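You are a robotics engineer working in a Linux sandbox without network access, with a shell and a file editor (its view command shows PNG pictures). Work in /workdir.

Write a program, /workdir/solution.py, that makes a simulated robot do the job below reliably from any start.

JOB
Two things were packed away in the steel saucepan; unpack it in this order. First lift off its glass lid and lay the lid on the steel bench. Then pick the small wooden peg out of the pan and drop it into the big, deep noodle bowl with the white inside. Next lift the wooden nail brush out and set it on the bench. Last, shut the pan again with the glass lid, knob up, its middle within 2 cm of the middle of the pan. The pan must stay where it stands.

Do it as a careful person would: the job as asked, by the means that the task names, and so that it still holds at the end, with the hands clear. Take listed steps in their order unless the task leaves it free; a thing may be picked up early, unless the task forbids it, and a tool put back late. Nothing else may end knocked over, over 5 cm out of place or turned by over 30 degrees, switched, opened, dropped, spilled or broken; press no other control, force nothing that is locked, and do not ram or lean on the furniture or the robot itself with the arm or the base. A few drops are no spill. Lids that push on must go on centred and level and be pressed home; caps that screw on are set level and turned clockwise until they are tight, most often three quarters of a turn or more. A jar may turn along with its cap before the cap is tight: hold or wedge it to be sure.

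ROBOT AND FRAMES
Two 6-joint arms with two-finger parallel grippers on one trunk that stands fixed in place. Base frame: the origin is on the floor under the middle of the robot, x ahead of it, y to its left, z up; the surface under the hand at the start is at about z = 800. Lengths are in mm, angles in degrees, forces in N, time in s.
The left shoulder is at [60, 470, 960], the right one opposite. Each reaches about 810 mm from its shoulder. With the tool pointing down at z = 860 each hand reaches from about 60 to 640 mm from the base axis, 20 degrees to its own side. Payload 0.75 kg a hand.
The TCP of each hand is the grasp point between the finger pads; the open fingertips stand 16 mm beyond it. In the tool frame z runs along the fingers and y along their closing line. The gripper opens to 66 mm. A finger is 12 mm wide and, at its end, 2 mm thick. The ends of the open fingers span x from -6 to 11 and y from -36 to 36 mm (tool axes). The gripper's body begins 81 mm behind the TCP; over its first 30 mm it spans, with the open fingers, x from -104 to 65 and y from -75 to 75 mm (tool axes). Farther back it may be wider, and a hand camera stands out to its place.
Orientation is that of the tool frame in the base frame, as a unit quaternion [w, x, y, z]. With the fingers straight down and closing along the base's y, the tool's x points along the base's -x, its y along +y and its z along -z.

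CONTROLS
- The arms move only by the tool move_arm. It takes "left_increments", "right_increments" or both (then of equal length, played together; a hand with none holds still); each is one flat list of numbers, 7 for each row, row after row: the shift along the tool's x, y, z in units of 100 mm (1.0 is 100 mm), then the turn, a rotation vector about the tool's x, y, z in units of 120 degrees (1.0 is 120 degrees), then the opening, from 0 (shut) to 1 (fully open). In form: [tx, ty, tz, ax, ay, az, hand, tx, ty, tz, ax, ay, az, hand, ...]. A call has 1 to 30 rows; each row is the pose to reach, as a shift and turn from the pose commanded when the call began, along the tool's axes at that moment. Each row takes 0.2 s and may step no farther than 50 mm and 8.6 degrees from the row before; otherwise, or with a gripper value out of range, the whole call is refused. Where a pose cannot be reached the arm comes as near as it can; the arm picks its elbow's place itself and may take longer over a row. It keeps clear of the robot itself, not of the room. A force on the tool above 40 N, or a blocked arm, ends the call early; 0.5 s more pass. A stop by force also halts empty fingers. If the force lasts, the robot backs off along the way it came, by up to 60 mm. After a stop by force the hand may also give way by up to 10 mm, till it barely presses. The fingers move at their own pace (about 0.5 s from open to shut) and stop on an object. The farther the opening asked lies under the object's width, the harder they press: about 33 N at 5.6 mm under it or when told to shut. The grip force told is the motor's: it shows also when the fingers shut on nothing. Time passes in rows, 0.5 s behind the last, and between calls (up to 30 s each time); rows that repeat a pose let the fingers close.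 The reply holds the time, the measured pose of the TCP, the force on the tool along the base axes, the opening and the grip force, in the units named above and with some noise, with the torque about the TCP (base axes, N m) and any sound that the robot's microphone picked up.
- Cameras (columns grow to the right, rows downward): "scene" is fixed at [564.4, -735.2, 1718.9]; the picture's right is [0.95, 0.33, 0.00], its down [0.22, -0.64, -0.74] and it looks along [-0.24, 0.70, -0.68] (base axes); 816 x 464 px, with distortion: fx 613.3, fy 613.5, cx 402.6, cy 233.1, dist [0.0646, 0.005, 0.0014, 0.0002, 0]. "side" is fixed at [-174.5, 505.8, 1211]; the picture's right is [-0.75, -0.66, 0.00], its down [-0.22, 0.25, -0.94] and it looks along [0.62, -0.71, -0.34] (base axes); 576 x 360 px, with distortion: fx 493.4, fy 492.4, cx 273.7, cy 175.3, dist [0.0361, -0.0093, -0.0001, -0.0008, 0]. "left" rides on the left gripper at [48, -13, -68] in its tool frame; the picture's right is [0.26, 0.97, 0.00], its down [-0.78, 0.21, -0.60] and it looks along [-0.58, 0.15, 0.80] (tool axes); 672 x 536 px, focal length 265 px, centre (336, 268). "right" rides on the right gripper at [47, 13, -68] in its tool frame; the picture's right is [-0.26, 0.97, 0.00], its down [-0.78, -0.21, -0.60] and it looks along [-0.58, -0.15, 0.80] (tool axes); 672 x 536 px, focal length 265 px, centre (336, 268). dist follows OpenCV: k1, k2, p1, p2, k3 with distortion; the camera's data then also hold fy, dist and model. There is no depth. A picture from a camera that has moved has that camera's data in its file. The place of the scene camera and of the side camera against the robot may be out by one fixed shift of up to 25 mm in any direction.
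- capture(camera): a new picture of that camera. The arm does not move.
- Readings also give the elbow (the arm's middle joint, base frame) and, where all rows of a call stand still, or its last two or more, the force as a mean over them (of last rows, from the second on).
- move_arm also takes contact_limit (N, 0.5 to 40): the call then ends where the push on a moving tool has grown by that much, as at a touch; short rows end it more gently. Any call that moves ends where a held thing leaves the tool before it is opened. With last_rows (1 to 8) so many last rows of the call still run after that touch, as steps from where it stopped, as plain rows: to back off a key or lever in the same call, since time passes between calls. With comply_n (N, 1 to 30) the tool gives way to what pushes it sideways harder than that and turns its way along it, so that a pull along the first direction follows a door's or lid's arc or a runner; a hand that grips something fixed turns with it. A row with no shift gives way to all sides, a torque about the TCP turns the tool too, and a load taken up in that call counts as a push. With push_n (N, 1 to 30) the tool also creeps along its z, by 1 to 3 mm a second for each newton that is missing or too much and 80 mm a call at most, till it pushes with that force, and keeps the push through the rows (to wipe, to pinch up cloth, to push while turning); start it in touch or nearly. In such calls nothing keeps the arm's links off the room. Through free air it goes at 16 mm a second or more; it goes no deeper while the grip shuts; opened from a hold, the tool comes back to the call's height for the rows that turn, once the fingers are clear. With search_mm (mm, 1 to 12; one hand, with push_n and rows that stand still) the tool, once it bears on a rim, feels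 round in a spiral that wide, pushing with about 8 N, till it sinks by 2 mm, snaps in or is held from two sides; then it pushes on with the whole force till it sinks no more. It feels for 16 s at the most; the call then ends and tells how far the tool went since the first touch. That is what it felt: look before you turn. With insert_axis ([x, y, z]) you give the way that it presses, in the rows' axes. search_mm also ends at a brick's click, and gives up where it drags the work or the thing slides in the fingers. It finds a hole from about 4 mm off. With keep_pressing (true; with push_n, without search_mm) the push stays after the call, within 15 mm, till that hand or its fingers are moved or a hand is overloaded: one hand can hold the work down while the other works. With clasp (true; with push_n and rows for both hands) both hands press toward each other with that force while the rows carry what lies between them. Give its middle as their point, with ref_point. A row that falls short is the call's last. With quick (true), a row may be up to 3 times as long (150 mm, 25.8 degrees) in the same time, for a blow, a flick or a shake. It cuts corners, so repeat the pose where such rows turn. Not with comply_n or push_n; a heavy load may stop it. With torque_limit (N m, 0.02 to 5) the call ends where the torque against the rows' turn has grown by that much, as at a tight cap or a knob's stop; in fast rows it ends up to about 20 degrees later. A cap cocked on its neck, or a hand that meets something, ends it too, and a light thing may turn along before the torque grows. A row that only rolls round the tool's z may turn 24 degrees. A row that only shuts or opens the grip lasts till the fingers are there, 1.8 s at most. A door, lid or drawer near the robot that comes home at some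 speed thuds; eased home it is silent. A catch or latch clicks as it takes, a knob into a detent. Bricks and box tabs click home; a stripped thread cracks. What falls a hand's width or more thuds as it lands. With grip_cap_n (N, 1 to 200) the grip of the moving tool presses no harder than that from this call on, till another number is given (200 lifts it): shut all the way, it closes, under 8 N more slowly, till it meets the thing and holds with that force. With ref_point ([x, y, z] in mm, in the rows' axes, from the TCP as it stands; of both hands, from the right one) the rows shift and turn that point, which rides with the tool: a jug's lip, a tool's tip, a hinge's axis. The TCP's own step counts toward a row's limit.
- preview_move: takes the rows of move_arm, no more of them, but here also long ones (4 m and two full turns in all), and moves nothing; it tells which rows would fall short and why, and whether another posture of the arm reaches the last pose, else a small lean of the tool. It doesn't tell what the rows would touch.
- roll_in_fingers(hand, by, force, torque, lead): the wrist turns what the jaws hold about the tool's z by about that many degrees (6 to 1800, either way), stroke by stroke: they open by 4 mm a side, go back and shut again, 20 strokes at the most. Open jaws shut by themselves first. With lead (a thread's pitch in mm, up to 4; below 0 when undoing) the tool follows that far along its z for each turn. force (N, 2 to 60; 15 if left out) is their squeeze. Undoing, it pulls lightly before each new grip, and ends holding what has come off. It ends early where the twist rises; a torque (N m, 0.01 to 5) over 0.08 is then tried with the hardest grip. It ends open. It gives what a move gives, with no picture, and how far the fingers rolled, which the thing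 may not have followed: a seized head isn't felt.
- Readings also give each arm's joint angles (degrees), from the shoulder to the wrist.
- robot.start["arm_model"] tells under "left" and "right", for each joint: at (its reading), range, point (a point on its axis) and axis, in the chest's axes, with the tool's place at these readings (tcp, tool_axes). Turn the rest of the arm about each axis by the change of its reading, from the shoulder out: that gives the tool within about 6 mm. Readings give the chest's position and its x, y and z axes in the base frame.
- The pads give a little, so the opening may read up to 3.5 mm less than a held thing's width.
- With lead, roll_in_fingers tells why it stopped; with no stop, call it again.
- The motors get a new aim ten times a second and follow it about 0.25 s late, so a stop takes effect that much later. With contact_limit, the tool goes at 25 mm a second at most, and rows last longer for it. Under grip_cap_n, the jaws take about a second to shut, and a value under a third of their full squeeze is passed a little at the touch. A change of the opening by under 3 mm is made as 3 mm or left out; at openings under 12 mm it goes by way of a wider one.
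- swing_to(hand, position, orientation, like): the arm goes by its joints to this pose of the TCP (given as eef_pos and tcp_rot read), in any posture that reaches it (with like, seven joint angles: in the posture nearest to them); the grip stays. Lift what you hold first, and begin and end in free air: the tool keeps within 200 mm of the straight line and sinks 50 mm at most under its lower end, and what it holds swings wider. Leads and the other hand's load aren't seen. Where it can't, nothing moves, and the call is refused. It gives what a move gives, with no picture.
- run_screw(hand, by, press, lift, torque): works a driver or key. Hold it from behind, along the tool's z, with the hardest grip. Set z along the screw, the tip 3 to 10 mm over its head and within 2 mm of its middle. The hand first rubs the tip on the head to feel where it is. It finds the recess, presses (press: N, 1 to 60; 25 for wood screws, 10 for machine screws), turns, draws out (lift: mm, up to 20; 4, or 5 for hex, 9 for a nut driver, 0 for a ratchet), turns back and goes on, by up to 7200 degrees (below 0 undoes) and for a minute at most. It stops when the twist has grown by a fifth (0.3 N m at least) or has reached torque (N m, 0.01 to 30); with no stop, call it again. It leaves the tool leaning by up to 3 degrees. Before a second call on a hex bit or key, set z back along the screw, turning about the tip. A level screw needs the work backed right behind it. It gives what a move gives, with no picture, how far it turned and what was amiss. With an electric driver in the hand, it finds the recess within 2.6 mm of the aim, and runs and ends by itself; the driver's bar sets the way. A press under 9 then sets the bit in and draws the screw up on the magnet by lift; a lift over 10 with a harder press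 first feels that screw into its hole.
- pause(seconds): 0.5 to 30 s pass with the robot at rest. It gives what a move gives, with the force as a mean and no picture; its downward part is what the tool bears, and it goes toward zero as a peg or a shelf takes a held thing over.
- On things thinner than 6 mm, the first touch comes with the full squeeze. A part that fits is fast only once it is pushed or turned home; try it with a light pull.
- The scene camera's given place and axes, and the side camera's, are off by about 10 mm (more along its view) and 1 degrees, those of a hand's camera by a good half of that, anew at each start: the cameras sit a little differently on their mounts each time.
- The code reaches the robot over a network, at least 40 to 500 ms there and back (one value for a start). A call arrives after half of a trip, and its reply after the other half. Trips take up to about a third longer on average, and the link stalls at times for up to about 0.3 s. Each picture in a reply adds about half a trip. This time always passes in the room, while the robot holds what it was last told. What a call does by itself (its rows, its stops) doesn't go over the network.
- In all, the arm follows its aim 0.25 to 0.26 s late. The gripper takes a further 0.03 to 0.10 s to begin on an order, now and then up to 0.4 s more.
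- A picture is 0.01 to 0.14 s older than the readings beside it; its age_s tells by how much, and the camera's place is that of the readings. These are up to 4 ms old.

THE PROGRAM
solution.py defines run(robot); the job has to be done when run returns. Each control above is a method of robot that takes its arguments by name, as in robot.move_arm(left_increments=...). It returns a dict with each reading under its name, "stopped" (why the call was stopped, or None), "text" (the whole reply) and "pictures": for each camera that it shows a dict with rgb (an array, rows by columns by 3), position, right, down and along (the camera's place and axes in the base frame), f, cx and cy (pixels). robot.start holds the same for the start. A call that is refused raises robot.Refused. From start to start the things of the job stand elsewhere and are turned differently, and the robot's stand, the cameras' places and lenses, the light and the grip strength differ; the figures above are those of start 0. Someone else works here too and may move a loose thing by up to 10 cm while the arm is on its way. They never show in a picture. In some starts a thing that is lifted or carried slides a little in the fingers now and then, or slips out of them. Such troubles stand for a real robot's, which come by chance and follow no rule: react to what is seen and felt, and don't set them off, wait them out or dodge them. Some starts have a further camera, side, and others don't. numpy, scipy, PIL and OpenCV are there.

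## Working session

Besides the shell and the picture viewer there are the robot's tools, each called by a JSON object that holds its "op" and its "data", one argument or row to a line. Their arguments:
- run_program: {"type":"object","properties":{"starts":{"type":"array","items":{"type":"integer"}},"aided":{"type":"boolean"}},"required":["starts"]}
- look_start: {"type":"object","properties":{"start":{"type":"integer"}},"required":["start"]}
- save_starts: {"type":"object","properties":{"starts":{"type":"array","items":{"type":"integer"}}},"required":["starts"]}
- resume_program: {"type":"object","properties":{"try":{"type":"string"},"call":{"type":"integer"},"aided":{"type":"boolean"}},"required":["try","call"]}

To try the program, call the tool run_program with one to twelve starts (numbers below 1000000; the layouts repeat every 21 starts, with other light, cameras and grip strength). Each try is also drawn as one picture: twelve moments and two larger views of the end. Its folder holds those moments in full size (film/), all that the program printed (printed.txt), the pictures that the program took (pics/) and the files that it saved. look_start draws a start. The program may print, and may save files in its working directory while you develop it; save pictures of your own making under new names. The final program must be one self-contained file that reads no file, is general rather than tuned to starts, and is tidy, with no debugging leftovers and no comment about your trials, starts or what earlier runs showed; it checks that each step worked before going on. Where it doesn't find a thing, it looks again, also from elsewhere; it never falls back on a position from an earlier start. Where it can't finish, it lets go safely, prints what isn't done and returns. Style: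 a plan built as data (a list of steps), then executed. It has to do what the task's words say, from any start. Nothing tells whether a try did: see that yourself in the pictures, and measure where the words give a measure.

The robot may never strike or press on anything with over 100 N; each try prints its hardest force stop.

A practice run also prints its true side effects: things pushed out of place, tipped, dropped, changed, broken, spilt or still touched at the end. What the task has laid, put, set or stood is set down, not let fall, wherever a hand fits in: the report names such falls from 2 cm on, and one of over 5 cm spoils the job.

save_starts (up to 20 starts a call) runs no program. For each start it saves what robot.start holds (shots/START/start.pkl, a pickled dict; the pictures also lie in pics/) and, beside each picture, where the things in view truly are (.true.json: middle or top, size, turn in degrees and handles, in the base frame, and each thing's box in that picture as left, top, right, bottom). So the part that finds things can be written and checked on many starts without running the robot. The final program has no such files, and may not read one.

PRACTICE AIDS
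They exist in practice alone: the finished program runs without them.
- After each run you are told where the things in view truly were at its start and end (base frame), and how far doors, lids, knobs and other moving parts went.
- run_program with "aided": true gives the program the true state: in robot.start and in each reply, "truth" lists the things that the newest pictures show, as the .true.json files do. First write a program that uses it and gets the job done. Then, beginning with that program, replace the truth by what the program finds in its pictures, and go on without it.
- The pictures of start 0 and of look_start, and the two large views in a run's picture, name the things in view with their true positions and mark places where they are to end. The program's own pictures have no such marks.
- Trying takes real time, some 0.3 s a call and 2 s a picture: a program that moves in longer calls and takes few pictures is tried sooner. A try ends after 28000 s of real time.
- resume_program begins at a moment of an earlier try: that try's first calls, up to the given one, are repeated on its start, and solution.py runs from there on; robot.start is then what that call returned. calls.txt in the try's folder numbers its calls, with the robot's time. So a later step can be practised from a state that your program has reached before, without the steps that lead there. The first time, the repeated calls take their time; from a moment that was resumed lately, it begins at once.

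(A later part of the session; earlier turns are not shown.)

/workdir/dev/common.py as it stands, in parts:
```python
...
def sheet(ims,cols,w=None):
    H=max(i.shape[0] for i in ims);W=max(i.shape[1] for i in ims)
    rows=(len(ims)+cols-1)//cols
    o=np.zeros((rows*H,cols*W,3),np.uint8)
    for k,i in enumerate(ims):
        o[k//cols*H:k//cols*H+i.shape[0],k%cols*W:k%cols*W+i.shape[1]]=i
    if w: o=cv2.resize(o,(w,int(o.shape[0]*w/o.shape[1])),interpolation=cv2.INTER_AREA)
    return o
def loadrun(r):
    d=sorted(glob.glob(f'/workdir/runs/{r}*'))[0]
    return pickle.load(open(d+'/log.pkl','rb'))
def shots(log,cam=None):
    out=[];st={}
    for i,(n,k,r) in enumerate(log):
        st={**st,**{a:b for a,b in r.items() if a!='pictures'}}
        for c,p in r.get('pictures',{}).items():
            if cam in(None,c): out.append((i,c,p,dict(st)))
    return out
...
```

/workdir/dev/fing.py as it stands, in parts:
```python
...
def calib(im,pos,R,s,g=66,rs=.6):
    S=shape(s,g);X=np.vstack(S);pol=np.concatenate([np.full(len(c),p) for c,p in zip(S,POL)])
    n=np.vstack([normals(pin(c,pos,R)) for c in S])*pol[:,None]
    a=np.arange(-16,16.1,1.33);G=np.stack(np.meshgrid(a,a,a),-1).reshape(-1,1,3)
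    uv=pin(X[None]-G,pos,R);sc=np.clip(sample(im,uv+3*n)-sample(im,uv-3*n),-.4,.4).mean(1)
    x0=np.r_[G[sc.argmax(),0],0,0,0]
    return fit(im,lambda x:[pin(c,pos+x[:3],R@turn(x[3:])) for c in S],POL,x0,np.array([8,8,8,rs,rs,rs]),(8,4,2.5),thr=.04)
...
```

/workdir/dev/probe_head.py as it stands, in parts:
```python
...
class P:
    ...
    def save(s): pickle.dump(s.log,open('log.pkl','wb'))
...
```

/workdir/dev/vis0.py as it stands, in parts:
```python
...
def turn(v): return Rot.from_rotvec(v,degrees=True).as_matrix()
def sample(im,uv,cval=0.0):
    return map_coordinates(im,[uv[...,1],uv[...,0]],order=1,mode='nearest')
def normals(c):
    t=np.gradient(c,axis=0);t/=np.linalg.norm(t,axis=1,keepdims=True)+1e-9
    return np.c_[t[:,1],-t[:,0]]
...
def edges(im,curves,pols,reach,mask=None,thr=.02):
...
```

View /workdir/v/a.png

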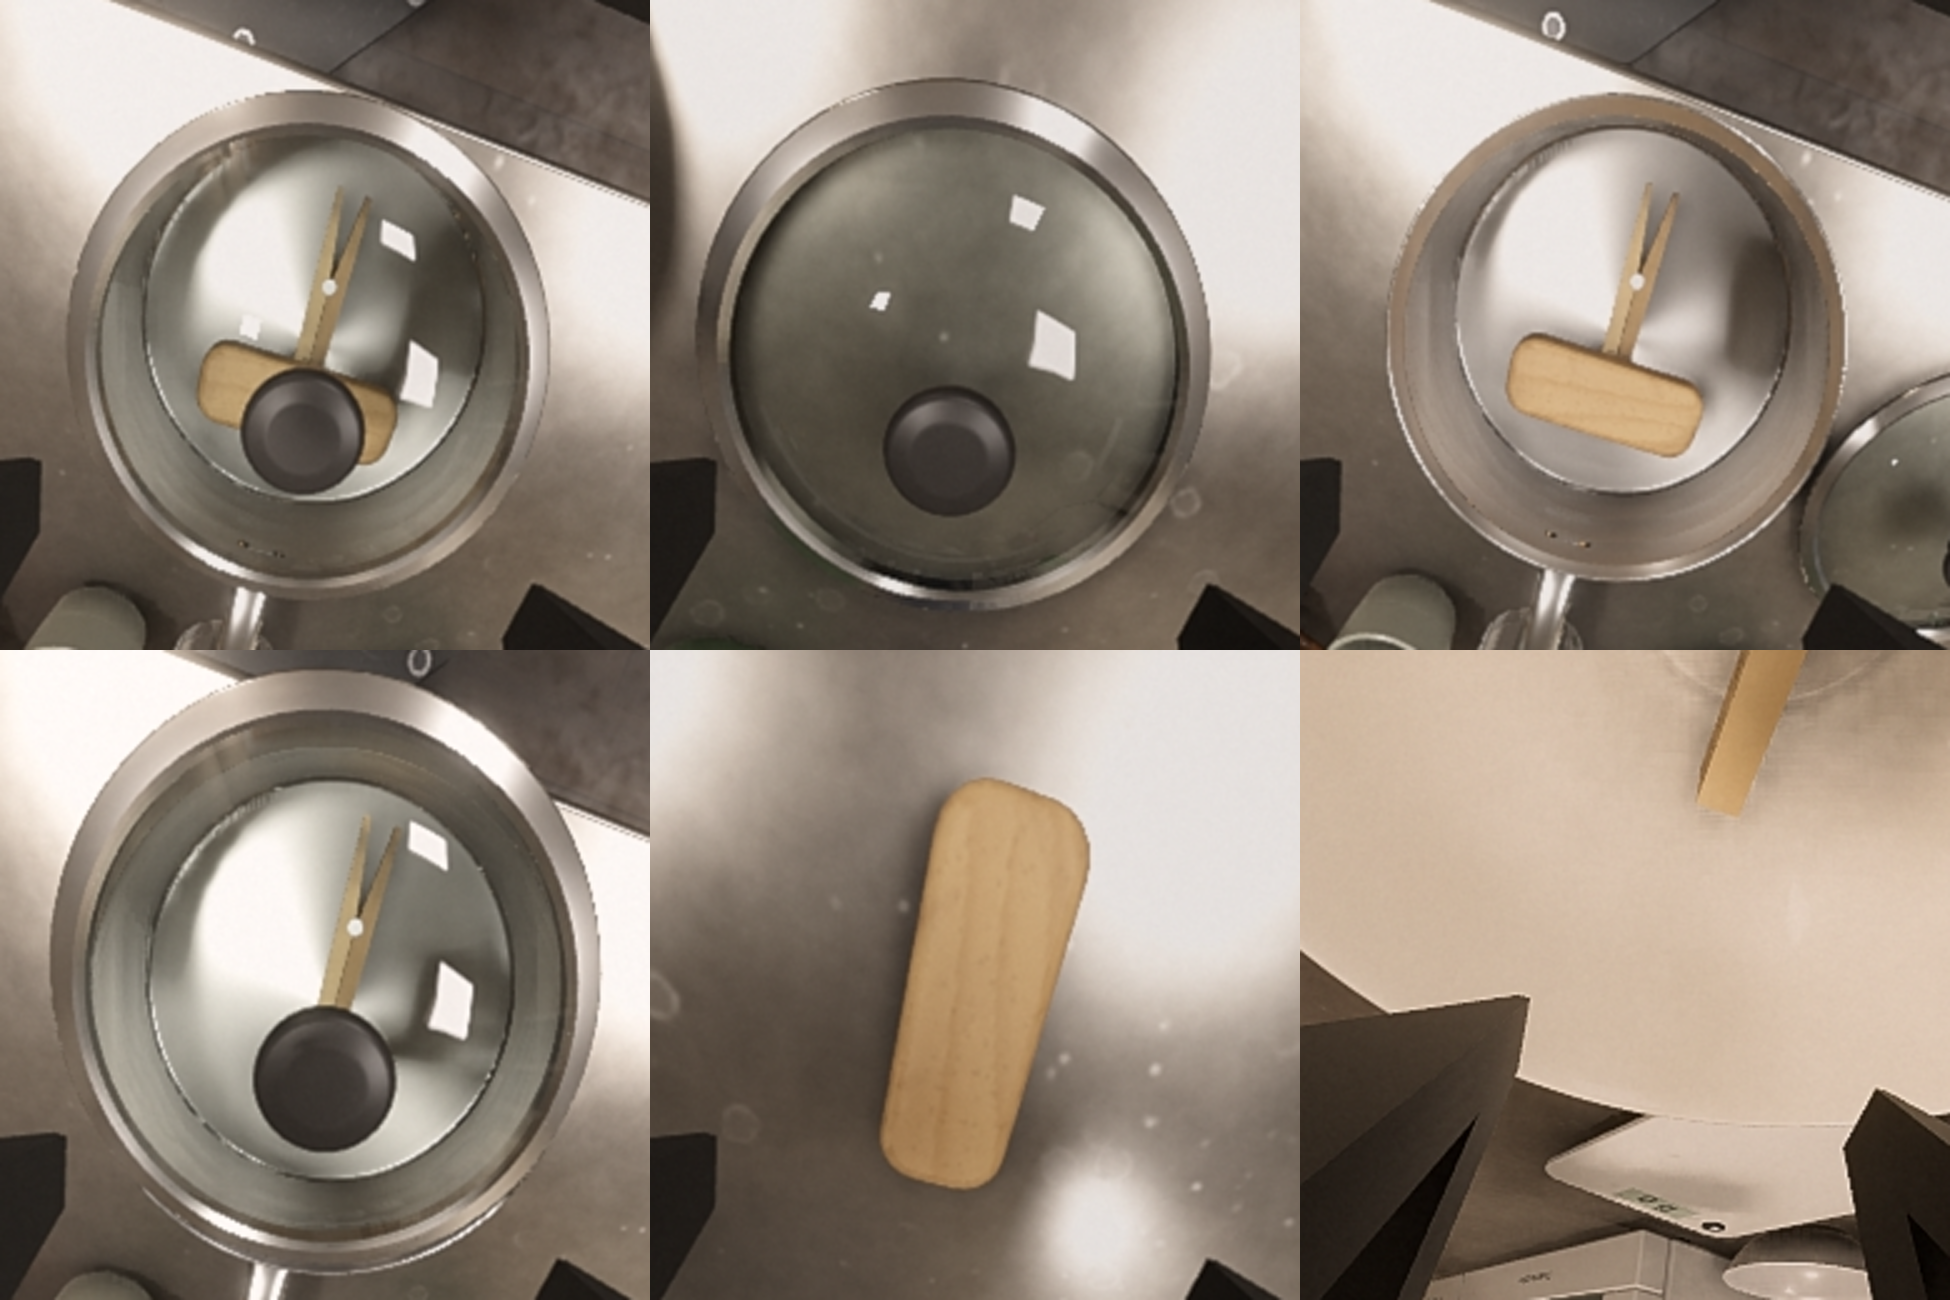

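```bash
cd /workdir/dev; cat > geo.py <<'E'
from fing import *
from scipy.sparse import lil_matrix
NOM={'left':(np.array([47.6,-12.7,-68.0]),Rot.from_matrix([[0.2562, 0.9666, -0.0], [-0.7757, 0.2054, -0.5968], [-0.5769, 0.153, 0.8024]]).as_matrix())}
NOM['right']=(NOM['left'][0]*[1,-1,1],np.diag([-1,1,1])@NOM['left'][1]@np.diag([1,-1,1]))
FS=np.array([13.82,14.47,2.49,-15.98,3.66,7.34,-2.25])
def ring(c,Rm,r,h,rho,eye,n=72):
    a=np.arange(n)*2*np.pi/n;rad=np.c_[np.cos(a),np.sin(a),0*a]@Rm.T;t=np.cross(Rm[:,2],rad);P=c+Rm[:,2]*h+r*rad
    m=np.cross(t,eye-P);m/=np.linalg.norm(m,axis=1)[:,None];return P+rho*m
def fmask(pos,R,g):
    m=np.ones((536,672),np.float32)
    for sg in(-1,1):
        P=np.array([[16,g/2+19,-25],[7.3,g/2+2.5,16],[7.3,g/2,16],[-2.25,g/2,16],[-26,g/2+6,-54],[10,g/2+50,-60],[22,g/2+40,-40]])*[1,sg,1]
        cv2.fillPoly(m,[pin(P,pos,R).astype(np.int32)],0)
    return cv2.erode(m,np.ones((7,7)))
def views(log,h='left'):
    S=shots(log,h);x,_=calib(lum(S[0][2]['rgb']),*NOM[h],FS,S[0][3][h+'_finger_gap']);mp=NOM[h][0]+x[:3];mR=NOM[h][1]@turn(x[3:]);out=[]
    for i,c,p,st in S:
        Rc=np.array([p['right'],p['down'],p['along']]);Rt=Rc.T@NOM[h][1];t=p['position']-Rt@NOM[h][0]
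        out.append(dict(rgb=p['rgb'],im=lum(p['rgb']),pos=t+Rt@mp,R=mR@Rt.T,mask=fmask(mp,mR,st[h+'_finger_gap']),st=st,tcp=t,Rt=Rt))
    return out
TILT=turn([0,-3.3,0])
def model(v,kind,s,x):
    c=v['c'];Rm=v['Rm'];E=turn(x[3:]);pos=v['tcp']+x[:3]+E@(v['pos']-v['tcp']);R=v['R']@E.T
    parts=[(s[0],s[1],1),(s[2],s[3],0),(s[4],s[5],s[6])] if kind=='lid' else [(s[7],s[8],1.5),(s[9],s[10],0)]
    return [pin(ring(c,Rm,*p,pos),pos,R) for p in parts]
if __name__=='__main__':
    D=[]
    def add(V,idx,kind,c,Rm):
        for i in idx: D.append((dict(V[i],c=np.array(c,float),Rm=Rm),kind))
    a,b,c=[views(loadrun(r)) for r in('003','004','005')]
    on=[324.7,150,891];pan=[329.4,150,809.5]
    add(a,[1,4,5,6,7,8,9],'lid',on,TILT);add(b,[1,2,3],'lid',on,TILT);add(b,[9,10,29],'lid',[369,367,800],np.eye(3));add(b,[11,12,13,17,21],'pan',[329.4,149.3,809.5],TILT)
    add(c,[1,2],'lid',on,TILT);add(c,[5,6],'lid',[378,360,800],np.eye(3));add(c,[7,8,9],'pan',pan,TILT)
    s=np.array([86,9,77,13,14,52,5.5,84,88,78,2.])
    sig=np.array([4,4,4,3,3,3.])
    def init(v,k):
        g=np.arange(-24,25,2.);best=None;C=model(v,k,s,np.zeros(6));n=np.vstack([normals(c) for c in C])
        for dx in g:
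          for dy in g:
            for dz in(-4,0,4):
              uv=np.vstack(model(v,k,s,np.r_[dx,dy,dz,0,0,0]));sc=np.minimum(abs(sample(v['im'],uv+2*n)-sample(v['im'],uv-2*n)),.3).mean()
              if best is None or sc>best[0]:best=(sc,np.r_[dx,dy,dz,0,0,0])
        return best[1]
    Z=[init(*d) for d in D]
    for it in range(4):
        F=[fit(v['im'],lambda x:model(v,k,s,x),[0,0,0],z,sig,(8,5,3,2) if it<3 else (3,2),v['mask']) for (v,k),z in zip(D,Z)]
        def res(z):
            o=[]
            for i,((v,k),(x,(e,n,ok,dd))) in enumerate(zip(D,F)):
                x=z[11+6*i:17+6*i];o+=[((np.vstack(model(v,k,z[:11],x))-e)*n).sum(1)*ok,x/sig*.4]
            return np.concatenate(o)
        ms=np.r_[0,np.cumsum([len(f[1][0])+6 for f in F])];Sp=lil_matrix((ms[-1],11+6*len(D)),dtype=int);Sp[:,:11]=1
        for i in range(len(D)):Sp[ms[i]:ms[i+1],11+6*i:17+6*i]=1
        r=least_squares(res,np.r_[s,np.concatenate([f[0] for f in F])],jac_sparsity=Sp,loss='soft_l1',max_nfev=25,x_scale='jac');s=r.x[:11];Z=r.x[11:].reshape(-1,6)
        print(s)
    ims=[]
    for (v,k),z,f in zip(D,Z,F):
        print(k,np.round(v['tcp']),z,f[1][2].reshape(-1,72).mean(1))
        im=v['rgb'].copy()
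        for c in model(v,k,s,z):
            for u in c: cv2.circle(im,tuple(np.clip(u,-999,999).round().astype(int).tolist()),0,(0,255,0),-1)
        ims.append(im[:380,60:620])
    save('../v/a.png',sheet([ims[i] for i in(4,9,12,14,15,17)],3))
E
time python3 geo.py
```

```text
[87.14 11.37 77.9  15.67 14.09 53.88  5.89 85.99 90.05 80.    2.11]
[87.18 12.16 77.72 16.87 13.7  54.32  6.31 86.45 89.31 80.74  0.42]
[86.98 13.11 77.44 17.96 13.7  54.64  6.31 87.47 87.43 82.33 -3.18]
[86.81 13.65 77.27 18.63 13.41 55.24  6.48 87.8  86.64 82.9  -3.81]
lid [ 321.  149. 1092.] [-4.71  2.44 -3.67 -1.71 -0.34  3.01] [0.33 0.72 0.97]
lid [ 323.  146. 1019.] [-3.15  1.73 -0.39 -1.68 -0.33 -0.39] [0.22 0.62 0.97]
lid [ 359.  150. 1025.] [-1.17  4.51 -2.22 -1.44  1.5   8.83] [0.61 0.15 1.  ]
lid [ 363.  208. 1013.] [ 0.32 -2.7   0.1  -0.99  0.99  1.49] [0.43 0.15 0.79]
lid [320. 149. 988.] [-1.53  1.54 -0.79 -1.12 -0.46 -3.52] [0.1  0.53 1.  ]
lid [ 320.  149. 1035.] [-0.97 -0.61 -0.54  0.22  0.9  -1.44] [0.68 0.24 0.99]
lid [ 323.  148. 1037.] [-1.28 -4.36  7.43 -0.93 -0.35  1.61] [0.54 0.53 0.81]
lid [ 291.  151. 1094.] [-7.01 -2.04 -4.07 -1.94 -4.36 -0.97] [0.29 0.76 0.99]
lid [321. 150. 986.] [-2.21 -4.63  0.82 -0.63 -1.69 -9.9 ] [0.62 0.08 1.  ]
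lid [321. 149. 944.] [-1.22 -4.6   2.42 -1.02 -1.37  1.74] [0.39 0.33 0.99]
lid [365. 365. 862.] [ 0.07 -0.77  1.53 -0.33 -4.35  0.42] [0.18 0.47 0.88]
lid [336. 367. 988.] [-3.48  2.02 -6.73  0.3  -5.15 -4.39] [0.26 0.78 1.  ]
lid [370. 367. 907.] [ 2.91 -5.08 -4.55  4.89 -2.54  2.18] [0.19 0.36 0.43]
pan [ 287.  150. 1101.] [-2.48 -3.65  1.04 -1.51 -1.65 -0.58] [0.88 0.9 ]
pan [ 292.  148. 1008.] [-1.8  -2.73  0.51 -0.2  -1.13 -9.65] [0.62 0.75]
pan [306. 148. 923.] [  3.04 -10.04  -1.75   0.34   0.3    1.37] [0.21 0.74]
pan [300. 151. 933.] [ 4.63 -9.33 -0.32  0.02  0.6   3.79] [0.22 0.56]
pan [350. 149. 958.] [ 1.23 -2.42 -0.27 -0.72 -1.4   4.11] [0.53 0.51]
lid [ 289.  153. 1091.] [ 6.22 -3.13  9.33  1.56  1.79 -2.28] [0.46 0.54 0.86]
lid [320. 152. 981.] [ 1.71 -1.44  0.64  0.43 -1.05  3.72] [0.58 0.25 0.99]
lid [375. 362. 849.] [-4.12 -0.23  8.37  1.05 -0.25 -0.51] [0.26 0.36 0.46]
lid [335. 365. 986.] [-1.66  1.81 -6.55  0.81 -3.38 -0.89] [0.19 0.72 1.  ]
pan [ 288.  153. 1099.] [ 3.32 -4.86  1.37  1.2  -0.74 -1.07] [0.86 0.96]
pan [ 292.  147. 1008.] [  6.53   0.45   0.76   1.7    0.79 -13.31] [0.76 0.75]
pan [310. 151. 920.] [ 3.63 -2.38 -0.24  1.96 -0.15 -9.61] [0.38 0.58]
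real	0m34.741s
user	0m34.398s
sys	0m0.512s
```

View /workdir/v/a.png

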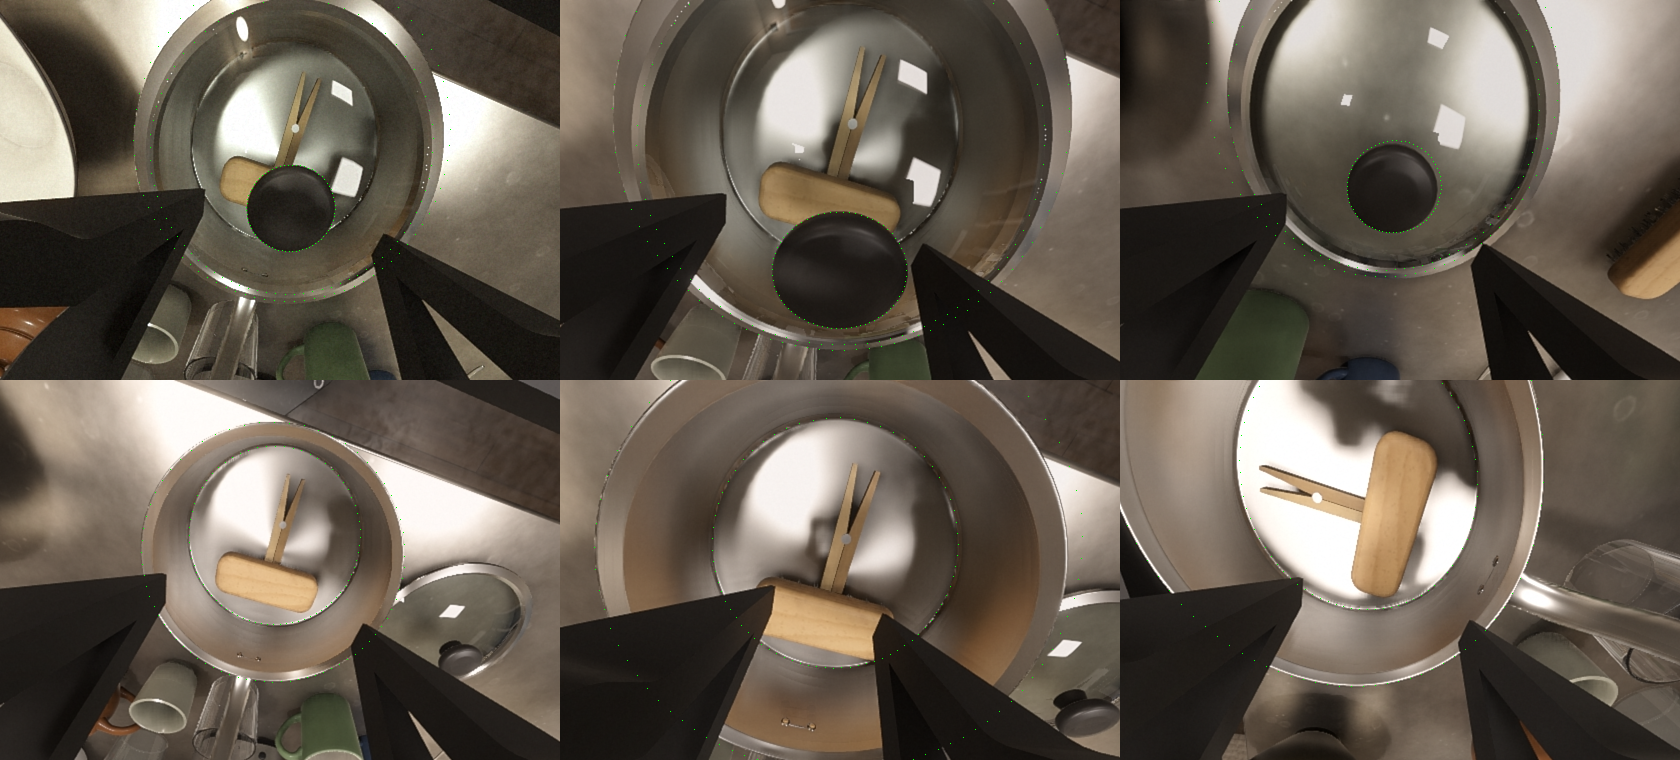

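```bash
mkdir -p /workdir/src; cd /workdir/src; cat > 10_geometry.py <<'E'
"""Unpack the saucepan: lid to the bench, peg into the bowl, brush to the bench, lid back on.

Lengths are in mm and angles in degrees, in the base frame unless said otherwise.
"""
from collections import namedtuple
from itertools import product

import cv2
import numpy as np
from scipy.ndimage import map_coordinates, maximum_filter
from scipy.spatial.transform import Rotation

BENCH_Z = 800.0
UP = np.array([0.0, 0.0, 1.0])


# ---------------------------------------------------------------- geometry

def norm(vector):
    return float(np.linalg.norm(vector))


def unit(vectors):
    return vectors / (np.linalg.norm(vectors, axis=-1, keepdims=True) + 1e-9)


def apart(a, b):
    """Distance between two points as seen from above."""
    return norm(np.subtract(a[:2], b[:2]))


def at_height(point, z):
    return np.array([point[0], point[1], z], float)


def turn(vector):
    return Rotation.from_rotvec(vector, degrees=True).as_matrix()


def turn_vector(matrix):
    return Rotation.from_matrix(matrix).as_rotvec(degrees=True)


def angle_between(a, b):
    return float(np.degrees(np.arctan2(norm(np.cross(a, b)), np.dot(a, b))))


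def turn_between(a, b):
    """The shortest turn that takes direction a to direction b."""
    return turn(unit(np.cross(a, b)) * angle_between(a, b))


def heading(vector):
    return float(np.degrees(np.arctan2(vector[1], vector[0])))


def direction(yaw):
    return np.array([np.cos(np.radians(yaw)), np.sin(np.radians(yaw)), 0.0])


def wrap(angle):
    return (angle + 180) % 360 - 180


E
cat > 20_pictures.py <<'E'
# ---------------------------------------------------------------- pictures

def sample(image, pixels):
    return map_coordinates(image, [pixels[..., 1], pixels[..., 0]], order=1, mode="nearest")


def curve_normals(curve):
    tangent = unit(np.gradient(curve, axis=0))
    return np.c_[tangent[:, 1], -tangent[:, 0]]


class View:
    """A hand camera's picture with the camera's place and its right, down and along axes."""

    def __init__(self, picture, eye, axes):
        self.eye, self.axes = eye, axes
        self.focal = picture["f"]
        self.centre = np.array([picture["cx"], picture["cy"]]) - 0.5
        self.rgb = cv2.GaussianBlur(np.asarray(picture["rgb"], np.float32), (0, 0), 0.8)
        self.light = np.log(self.rgb.mean(axis=2) + 20)
        self.warmth = np.log((self.rgb[..., 0] + 20) / (self.rgb[..., 2] + 20))
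        self.clear = np.zeros_like(self.light)
        self.clear[3:-3, 3:-3] = 1

    def project(self, points):
        local = (points - self.eye) @ self.axes.T
        return local[..., :2] / np.maximum(local[..., 2:], 1.0) * self.focal + self.centre

    def hide(self, polygon):
        """Leave out of account what lies behind a polygon in space."""
        corners = [np.clip(self.project(polygon), -9999, 9999).astype(np.int32)]
        cv2.fillPoly(self.clear, corners, 0)
        cv2.polylines(self.clear, corners, True, 0, 7)

    def shows(self, points):
        return sample(self.clear, self.project(points)) > 0.5


class TopView:
    """A square of a level plane around a point, resampled from a view."""

    def __init__(self, view, middle, reach, cell):
        steps = np.arange(-round(reach / cell), round(reach / cell) + 1) * cell
        x, y = np.meshgrid(steps, steps)
        self.points = middle + np.dstack([x, y, np.zeros_like(x)])
        self.pixels = np.clip(view.project(self.points), -9, 9999).astype(np.float32)
        self.clear = self.of(view.clear) > 0.99

    def of(self, image):
        return cv2.remap(image, self.pixels, None, cv2.INTER_LINEAR, borderMode=cv2.BORDER_REPLICATE)


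def nearest_edges(view, pixels, normals, signs, reach):
    """Offsets along the normals to the likeliest edges, and where there is one.

    A sign of 1 asks for an edge that brightens along the normal, -1 darkens, 0 either.
    """
    steps = np.arange(-reach - 1.5, reach + 1.51, 0.5)
    profile = sample(view.light, pixels[:, None] + steps[:, None] * normals[:, None])
    slope = (profile[:, 4:] - profile[:, :-4]) / 2
    slope = np.where(signs[:, None] == 0, abs(slope), slope * signs[:, None])
    before, here, after, steps = slope[:, :-2], slope[:, 1:-1], slope[:, 2:], steps[3:-3]
    merit = (here >= before) * (here > after) * (here > 0.02) * np.minimum(here, 0.06 + 0.1 * here)
    merit *= np.exp(-0.5 * (steps / reach) ** 2)
    best = np.arange(len(pixels)), merit.argmax(axis=1)
    bend = np.minimum(before[best] - 2 * here[best] + after[best], -1e-9)
    found = (merit[best] > 0) & (sample(view.clear, pixels) > 0.5)
    return np.where(found, steps[best[1]] + (before[best] - after[best]) / bend / 4, 0.0), found


def fit_outline(view, outline, signs, values, spread, reaches):
    """Tune values till the pixel curves outline(values) lie on the picture's edges.

    The values are expected within spread of zero. Also tells which curve points met an edge.
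    """
    values, spread = np.array(values, float), np.asarray(spread, float)
    for reach in reaches:
        curves = outline(values)
        pixels = np.vstack(curves)
        normals = np.vstack([curve_normals(curve) for curve in curves])
        offsets, found = nearest_edges(view, pixels, normals, np.repeat(signs, [len(c) for c in curves]), reach)
        effect = np.stack([((np.vstack(outline(values + step)) - pixels) * normals).sum(axis=1) / 0.05
                           for step in 0.05 * np.eye(len(values))], axis=1)
        misses = offsets
        for _ in range(5):
            weighted = effect.T * found / (1 + (misses / max(0.7, reach / 3)) ** 2)
            change = np.linalg.solve(weighted @ effect + np.diag(4 / spread ** 2),
                                     weighted @ offsets - 4 * values / spread ** 2)
            misses = offsets - effect @ change
        values += change
    return values, found & (abs(misses) < 1.5)


E
cat > 30_round.py <<'E'
# ---------------------------------------------------------------- round things

# A ring of a round thing: its radius, its height over the first ring, the rounding of its
# edge, and 1 where it is darker than what surrounds it.
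Ring = namedtuple("Ring", "radius height rounding sign")
Round = namedtuple("Round", "centre axis quality")

LID_RINGS = (Ring(14.0, 0.0, 5.8, 1), Ring(84.5, -44.0, 1.0, 0), Ring(77.0, -41.0, 0.0, 0))
PAN_RINGS = (Ring(80.0, 0.0, 0.0, 0), Ring(85.0, 89.0, 1.5, 0))
BOWL_RINGS = (Ring(92.0, 0.0, 1.5, 0),)

SPOKES = np.array([direction(yaw) for yaw in range(0, 360, 5)])


def ring_outline(ring, centre, axis, eye):
    """Points of a ring's outline as seen from the eye."""
    spokes = SPOKES @ turn_between(UP, axis).T
    core = centre + ring.height * axis + ring.radius * spokes
    along = np.roll(spokes, -len(spokes) // 4, axis=0)
    return (core + ring.rounding * unit(np.cross(along, eye - core)))[::-1]


def ring_candidates(view, ring, near, reach, count):
    """The likeliest centres of a level ring within reach of a point, at about its height."""
    radius = ring.radius + ring.rounding
    cell = max(1.0, (view.eye[2] - near[2]) / 160)
    top = TopView(view, near, reach + 1.2 * radius, cell)
    down, right = np.gradient(cv2.GaussianBlur(top.of(view.light), (0, 0), 0.7))
    slope = right + 1j * down
    order, full = (1, 0.15) if ring.sign else (2, 0.04)
    field = np.exp(1j * order * np.angle(slope)) * np.minimum(abs(slope) / full, 1) * top.clear
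    span = np.arange(-int(1.2 * radius / cell) - 2, int(1.2 * radius / cell) + 3)
    spot = span + 1j * span[:, None]
    votes = []
    for scale in (0.94, 0.97, 1.0, 1.03, 1.06):
        band = np.exp(-0.5 * ((abs(spot) - scale * radius / cell) / 1.2) ** 2)
        kernel = np.exp(1j * order * np.angle(spot)) * band / band.sum()
        votes.append(sum(cv2.filter2D(part(field).copy(), -1, part(kernel).copy(), borderType=cv2.BORDER_CONSTANT)
                         for part in (np.real, np.imag)))
    votes = np.max(votes, axis=0) * (np.linalg.norm(top.points - near, axis=2) <= reach)
    peaks = (votes == maximum_filter(votes, int(12 / cell) | 1)) & (votes > 0.1)
    return top.points[peaks][np.argsort(-votes[peaks])[:count]]


def fit_round(view, rings, centre, axis=UP, leans=(5,)):
    """Fit a round thing whose first ring is near the centre; the axis may be off by the leans."""
    def outline(values, parts=rings):
        pose = centre + values[:3], turn([*values[3:], 0]) @ axis
        return [view.project(ring_outline(ring, *pose, view.eye)) for ring in parts]

    signs = [ring.sign for ring in rings]
    first, _ = fit_outline(view, lambda values: outline(values, rings[:1]), signs[:1], np.zeros(5),
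                           (20, 20, 6, 2, 2), (12, 8, 5, 3))
    tilts = [np.zeros(3)] + [lean * direction(yaw) for lean in leans for yaw in range(0, 360, 300 // lean)]
    spread = (20, 20, 8) + 2 * (max(leans, default=4),)
    fits = []
    for tilt in tilts:
        values, met = fit_outline(view, outline, signs, [*first[:3], *tilt[:2]], spread, (7, 5, 3, 2))
        shown = sample(view.clear, np.array(outline(values))).sum(axis=1)
        shares = met.reshape(len(rings), -1).sum(axis=1) / np.maximum(shown, 0.4 * len(SPOKES))
        fits.append(Round(centre + values[:3], turn([*values[3:], 0]) @ axis, (shares.mean() + shares.min()) / 2))
    return max(fits, key=lambda fit: fit.quality)


E
cd ../dev; cat > geo2.py <<'E'
import geo, pickle
from common import *
np.set_printoptions(precision=2,suppress=True,linewidth=200)
exec(''.join(open(f).read() for f in sorted(glob.glob('/workdir/src/[123]*.py'))))
def mk(v):
    w=View(dict(rgb=v['rgb'],f=264.9,cx=336,cy=268),v['pos'],v['R']);w.clear*=v['mask'];w.tcp=v['tcp'];w.raw=v['rgb'];return w
D=[]
def add(V,idx,kind,c,ax):
    for i in idx: D.append((mk(V[i]),kind,np.array(c,float),ax))
a,b,c=[geo.views(loadrun(r)) for r in('003','004','005')]
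T=geo.TILT[:,2];on=[321.5,150,943];pan=[329.4,150,810]
add(a,[1,4,5,6,7,8,9],'lid',on,T);add(b,[1,2,3],'lid',on,T);add(b,[9,10,29],'lid',[369,367,852],UP);add(b,[11,12,13,17,21],'pan',[329.4,149.3,810],T)
add(c,[1,2],'lid',on,T);add(c,[6],'lid',[378,360,852],UP);add(c,[7,8,9],'pan',pan,T)
s=np.array([14,5.8,84.5,-44,77,-41,80,85,89,0,0.])
def rings(k,s): return (Ring(s[0],0,s[1],1),Ring(s[2],s[3],1,0),Ring(s[4],s[5],0,0)) if k=='lid' else (Ring(s[6],0,0,0),Ring(s[7],s[8],1.5,0))
def err(v,k,c,ax,cen,axis,s):
    E=turn_between(axis,ax);return np.r_[c+ax*s[9+(k=='pan')]-(v.tcp+E@(cen-v.tcp)),turn_vector(E)[:2]]
for it in range(4):
    F=[max((fit_round(v,rings(k,s),p) for p in ring_candidates(v,rings(k,s)[0],c,40,2)),key=lambda f:f.quality) for v,k,c,ax in D]
    ED=[]
    for (v,k,c,ax),f in zip(D,F):
        C=[v.project(ring_outline(r,f.centre,f.axis,v.eye)) for r in rings(k,s)];px=np.vstack(C);n=np.vstack([curve_normals(x) for x in C])
        o,ok=nearest_edges(v,px,n,np.repeat([r.sign for r in rings(k,s)],72),3);ED.append((px+o[:,None]*n,n,ok))
    def one(i,s,x):
        v,k,c,ax=D[i];e,n,ok=ED[i];cen=F[i].centre+x[:3];axis=turn([*x[3:],0])@F[i].axis
        return np.r_[((np.vstack([v.project(ring_outline(r,cen,axis,v.eye)) for r in rings(k,s)])-e)*n).sum(1)*ok,err(v,k,c,ax,cen,axis,s)/[3,3,1.5,2,2]]
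    X=np.zeros((len(D),5))
    for j in range(5):
        J=[];r=[]
        for i in range(len(D)):
            r0=one(i,s,X[i]);A=np.zeros((len(r0),11+5*len(D)))
            for m in range(11):A[:,m]=(one(i,s+.01*np.eye(11)[m],X[i])-r0)/.01
            for m in range(5):A[:,11+5*i+m]=(one(i,s,X[i]+.01*np.eye(5)[m])-r0)/.01
            w=1/np.sqrt(1+r0**2);w[-5:]=1;J.append(A*w[:,None]);r.append(r0*w)
        d=np.linalg.lstsq(np.vstack(J),-np.concatenate(r))[0];s=s+d[:11];X+=d[11:].reshape(-1,5)
    print(s,np.mean([f.quality for f in F]))
for (v,k,c,ax),f,e in zip(D,F,ED): print(k,np.round(v.tcp),err(v,k,c,ax,f.centre,f.axis,s),round(f.quality,2))
E
time python3 geo2.py
```

```text
[ 13.72   6.51  86.63 -45.23  79.1  -42.04  82.56  86.89  90.53   1.05  -3.28] 0.7116591812747054
[ 13.46   6.64  86.62 -45.52  79.31 -42.48  82.39  87.03  88.62   1.71  -1.97] 0.7685369915175411
[ 13.98   6.19  87.26 -46.8   79.94 -43.35  82.31  87.26  87.31   1.8   -1.12] 0.7827118140265584
[ 14.     6.13  87.81 -48.39  80.44 -44.14  82.29  87.26  87.15   1.43  -0.97] 0.7884465594183429
lid [ 321.  149. 1092.] [-8.24 -2.88  0.74  0.28 -1.1 ] 0.8
lid [ 323.  146. 1019.] [-3.23 -0.18 -1.4  -0.34 -0.1 ] 0.7
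lid [ 359.  150. 1025.] [-2.37  1.92  1.18 -3.75  0.8 ] 0.67
lid [ 363.  208. 1013.] [ 1.98 -1.56 -1.73 -2.54  1.16] 0.7
lid [320. 149. 988.] [-1.51  1.82 -0.71 -2.25  0.79] 0.63
lid [ 320.  149. 1035.] [-5.08 -0.54  0.13  0.53 -1.46] 0.72
lid [ 323.  148. 1037.] [-1.21 -2.87 -1.47  0.71  1.1 ] 0.65
lid [ 291.  151. 1094.] [-5.63 -4.01 -1.67 -1.41 -3.22] 0.77
lid [321. 150. 986.] [-3.51 -2.77  1.9  -3.84 -2.86] 0.68
lid [321. 149. 944.] [-2.27 -4.63  1.82 -3.77 -2.41] 0.57
lid [365. 365. 862.] [-0.56 -1.57  0.75  2.39 -3.12] 0.69
lid [336. 367. 988.] [-0.48 -5.99 -0.54  2.53 -2.55] 0.79
lid [370. 367. 907.] [ 2.32 -2.    0.96  0.94  0.98] 0.66
pan [ 287.  150. 1101.] [-3.31 -3.39 -0.48 -1.64 -1.99] 0.98
pan [ 292.  148. 1008.] [-2.64 -4.77  0.29 -1.37 -1.81] 0.95
pan [306. 148. 923.] [-1.03 -5.09  0.47 -1.46 -1.24] 0.94
pan [300. 151. 933.] [-2.5  -5.05  0.39 -1.29 -1.85] 0.92
pan [350. 149. 958.] [-0.9  -3.21 -0.32 -1.2  -2.17] 0.99
lid [ 289.  153. 1091.] [-1.61 -0.04 -2.4  -0.18 -2.52] 0.79
lid [320. 152. 981.] [ 2.71 -2.18  0.65  0.95  1.71] 0.67
lid [335. 365. 986.] [-0.28 -6.47 -0.3   3.88 -1.44] 0.82
pan [ 288.  153. 1099.] [ 1.91 -4.89 -0.04  1.1  -1.12] 0.95
pan [ 292.  147. 1008.] [ 2.52 -3.69  0.03  0.82 -0.93] 0.91
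pan [310. 151. 920.] [ 4.05 -3.32  0.66  0.71  0.08] 0.97
real	0m24.498s
user	0m26.372s
sys	0m0.652s
```

```bash
cd /workdir/dev; sed -n '1,/^add(c/p' geo2.py > geo3.py; cat >> geo3.py <<'E'
both=(Ring(14,0,6.1,1),Ring(82.3,-135.5,0,0))
rs=np.arange(68,95,.25);hs=np.arange(-58,-30,.25);tot=0;cnt=0;ims=[]
for v,k,c,ax in D:
    if k!='lid' or c[2]<900: continue
    f=max((fit_round(v,both,p,T,(3,)) for p in ring_candidates(v,both[0],c,40,2)),key=lambda f:f.quality)
    print(np.round(v.tcp),f.centre,turn_vector(turn_between(f.axis,ax)),f.quality)
    if f.quality<.75: continue
    sp=SPOKES@turn_between(UP,f.axis).T
    P=f.centre+hs[:,None,None,None]*f.axis+rs[None,:,None,None]*sp
    uv=v.project(P);n=curve_normals(uv[50,50]);ok=sample(v.clear,uv)>.5
    g=abs(sample(v.light,uv+.7*n)-sample(v.light,uv-.7*n));tot=tot+(np.minimum(g,.12)*ok).sum(2);cnt=cnt+ok.sum(2)
m=tot/cnt;m=(m-m.min())/np.ptp(m)
im=cv2.applyColorMap(cv2.resize((m*255).astype(np.uint8)[::-1],None,fx=5,fy=5),cv2.COLORMAP_TURBO)
for r in range(70,95,5): cv2.putText(im,str(r),(int((r-68)*20),550),0,.5,(255,255,255));cv2.line(im,(int((r-68)*20),0),(int((r-68)*20),560),(255,255,255))
for h in range(-55,-30,5): y=int((-30-h)*20);cv2.putText(im,str(h),(0,y),0,.5,(255,255,255));cv2.line(im,(0,y),(540,y),(255,255,255))
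cv2.imwrite('../v/a.png',im)
E
python3 geo3.py
```

```text
[ 321.  149. 1092.] [326.47 152.01 944.84] [-0.8   1.28 -0.05] 0.9513888888888888
[ 323.  146. 1019.] [324.81 150.74 944.69] [-0.8   1.37 -0.05] 0.9409722222222222
[ 359.  150. 1025.] [324.86 153.22 944.2 ] [-0.91  1.06 -0.05] 0.9386544826124525
[ 363.  208. 1013.] [321.02 154.42 942.33] [-0.72  0.78 -0.04] 0.9872881355932204
[320. 149. 988.] [323.73 149.88 944.39] [-0.71  1.4  -0.04] 0.8714285714285714
[ 320.  149. 1035.] [324.03 149.92 945.09] [-0.11  0.74 -0.01] 0.9548611111111112
[ 323.  148. 1037.] [324.3  151.98 944.87] [-1.28  0.55 -0.07] 0.8819444444444444
[ 291.  151. 1094.] [319.17 157.84 942.95] [-1.19 -1.72 -0.07] 0.9340277777777777
[321. 150. 986.] [322.28 155.53 944.01] [-1.1  -1.9  -0.06] 0.90625
[321. 149. 944.] [323.24 154.73 943.44] [-0.27 -1.79 -0.02] 0.7123364380085628
[ 289.  153. 1091.] [317.03 150.65 944.14] [ 0.6  -1.1   0.03] 0.96875
[320. 152. 981.] [319.65 151.43 944.37] [ 0.61 -1.13  0.04] 0.7964285714285715
```

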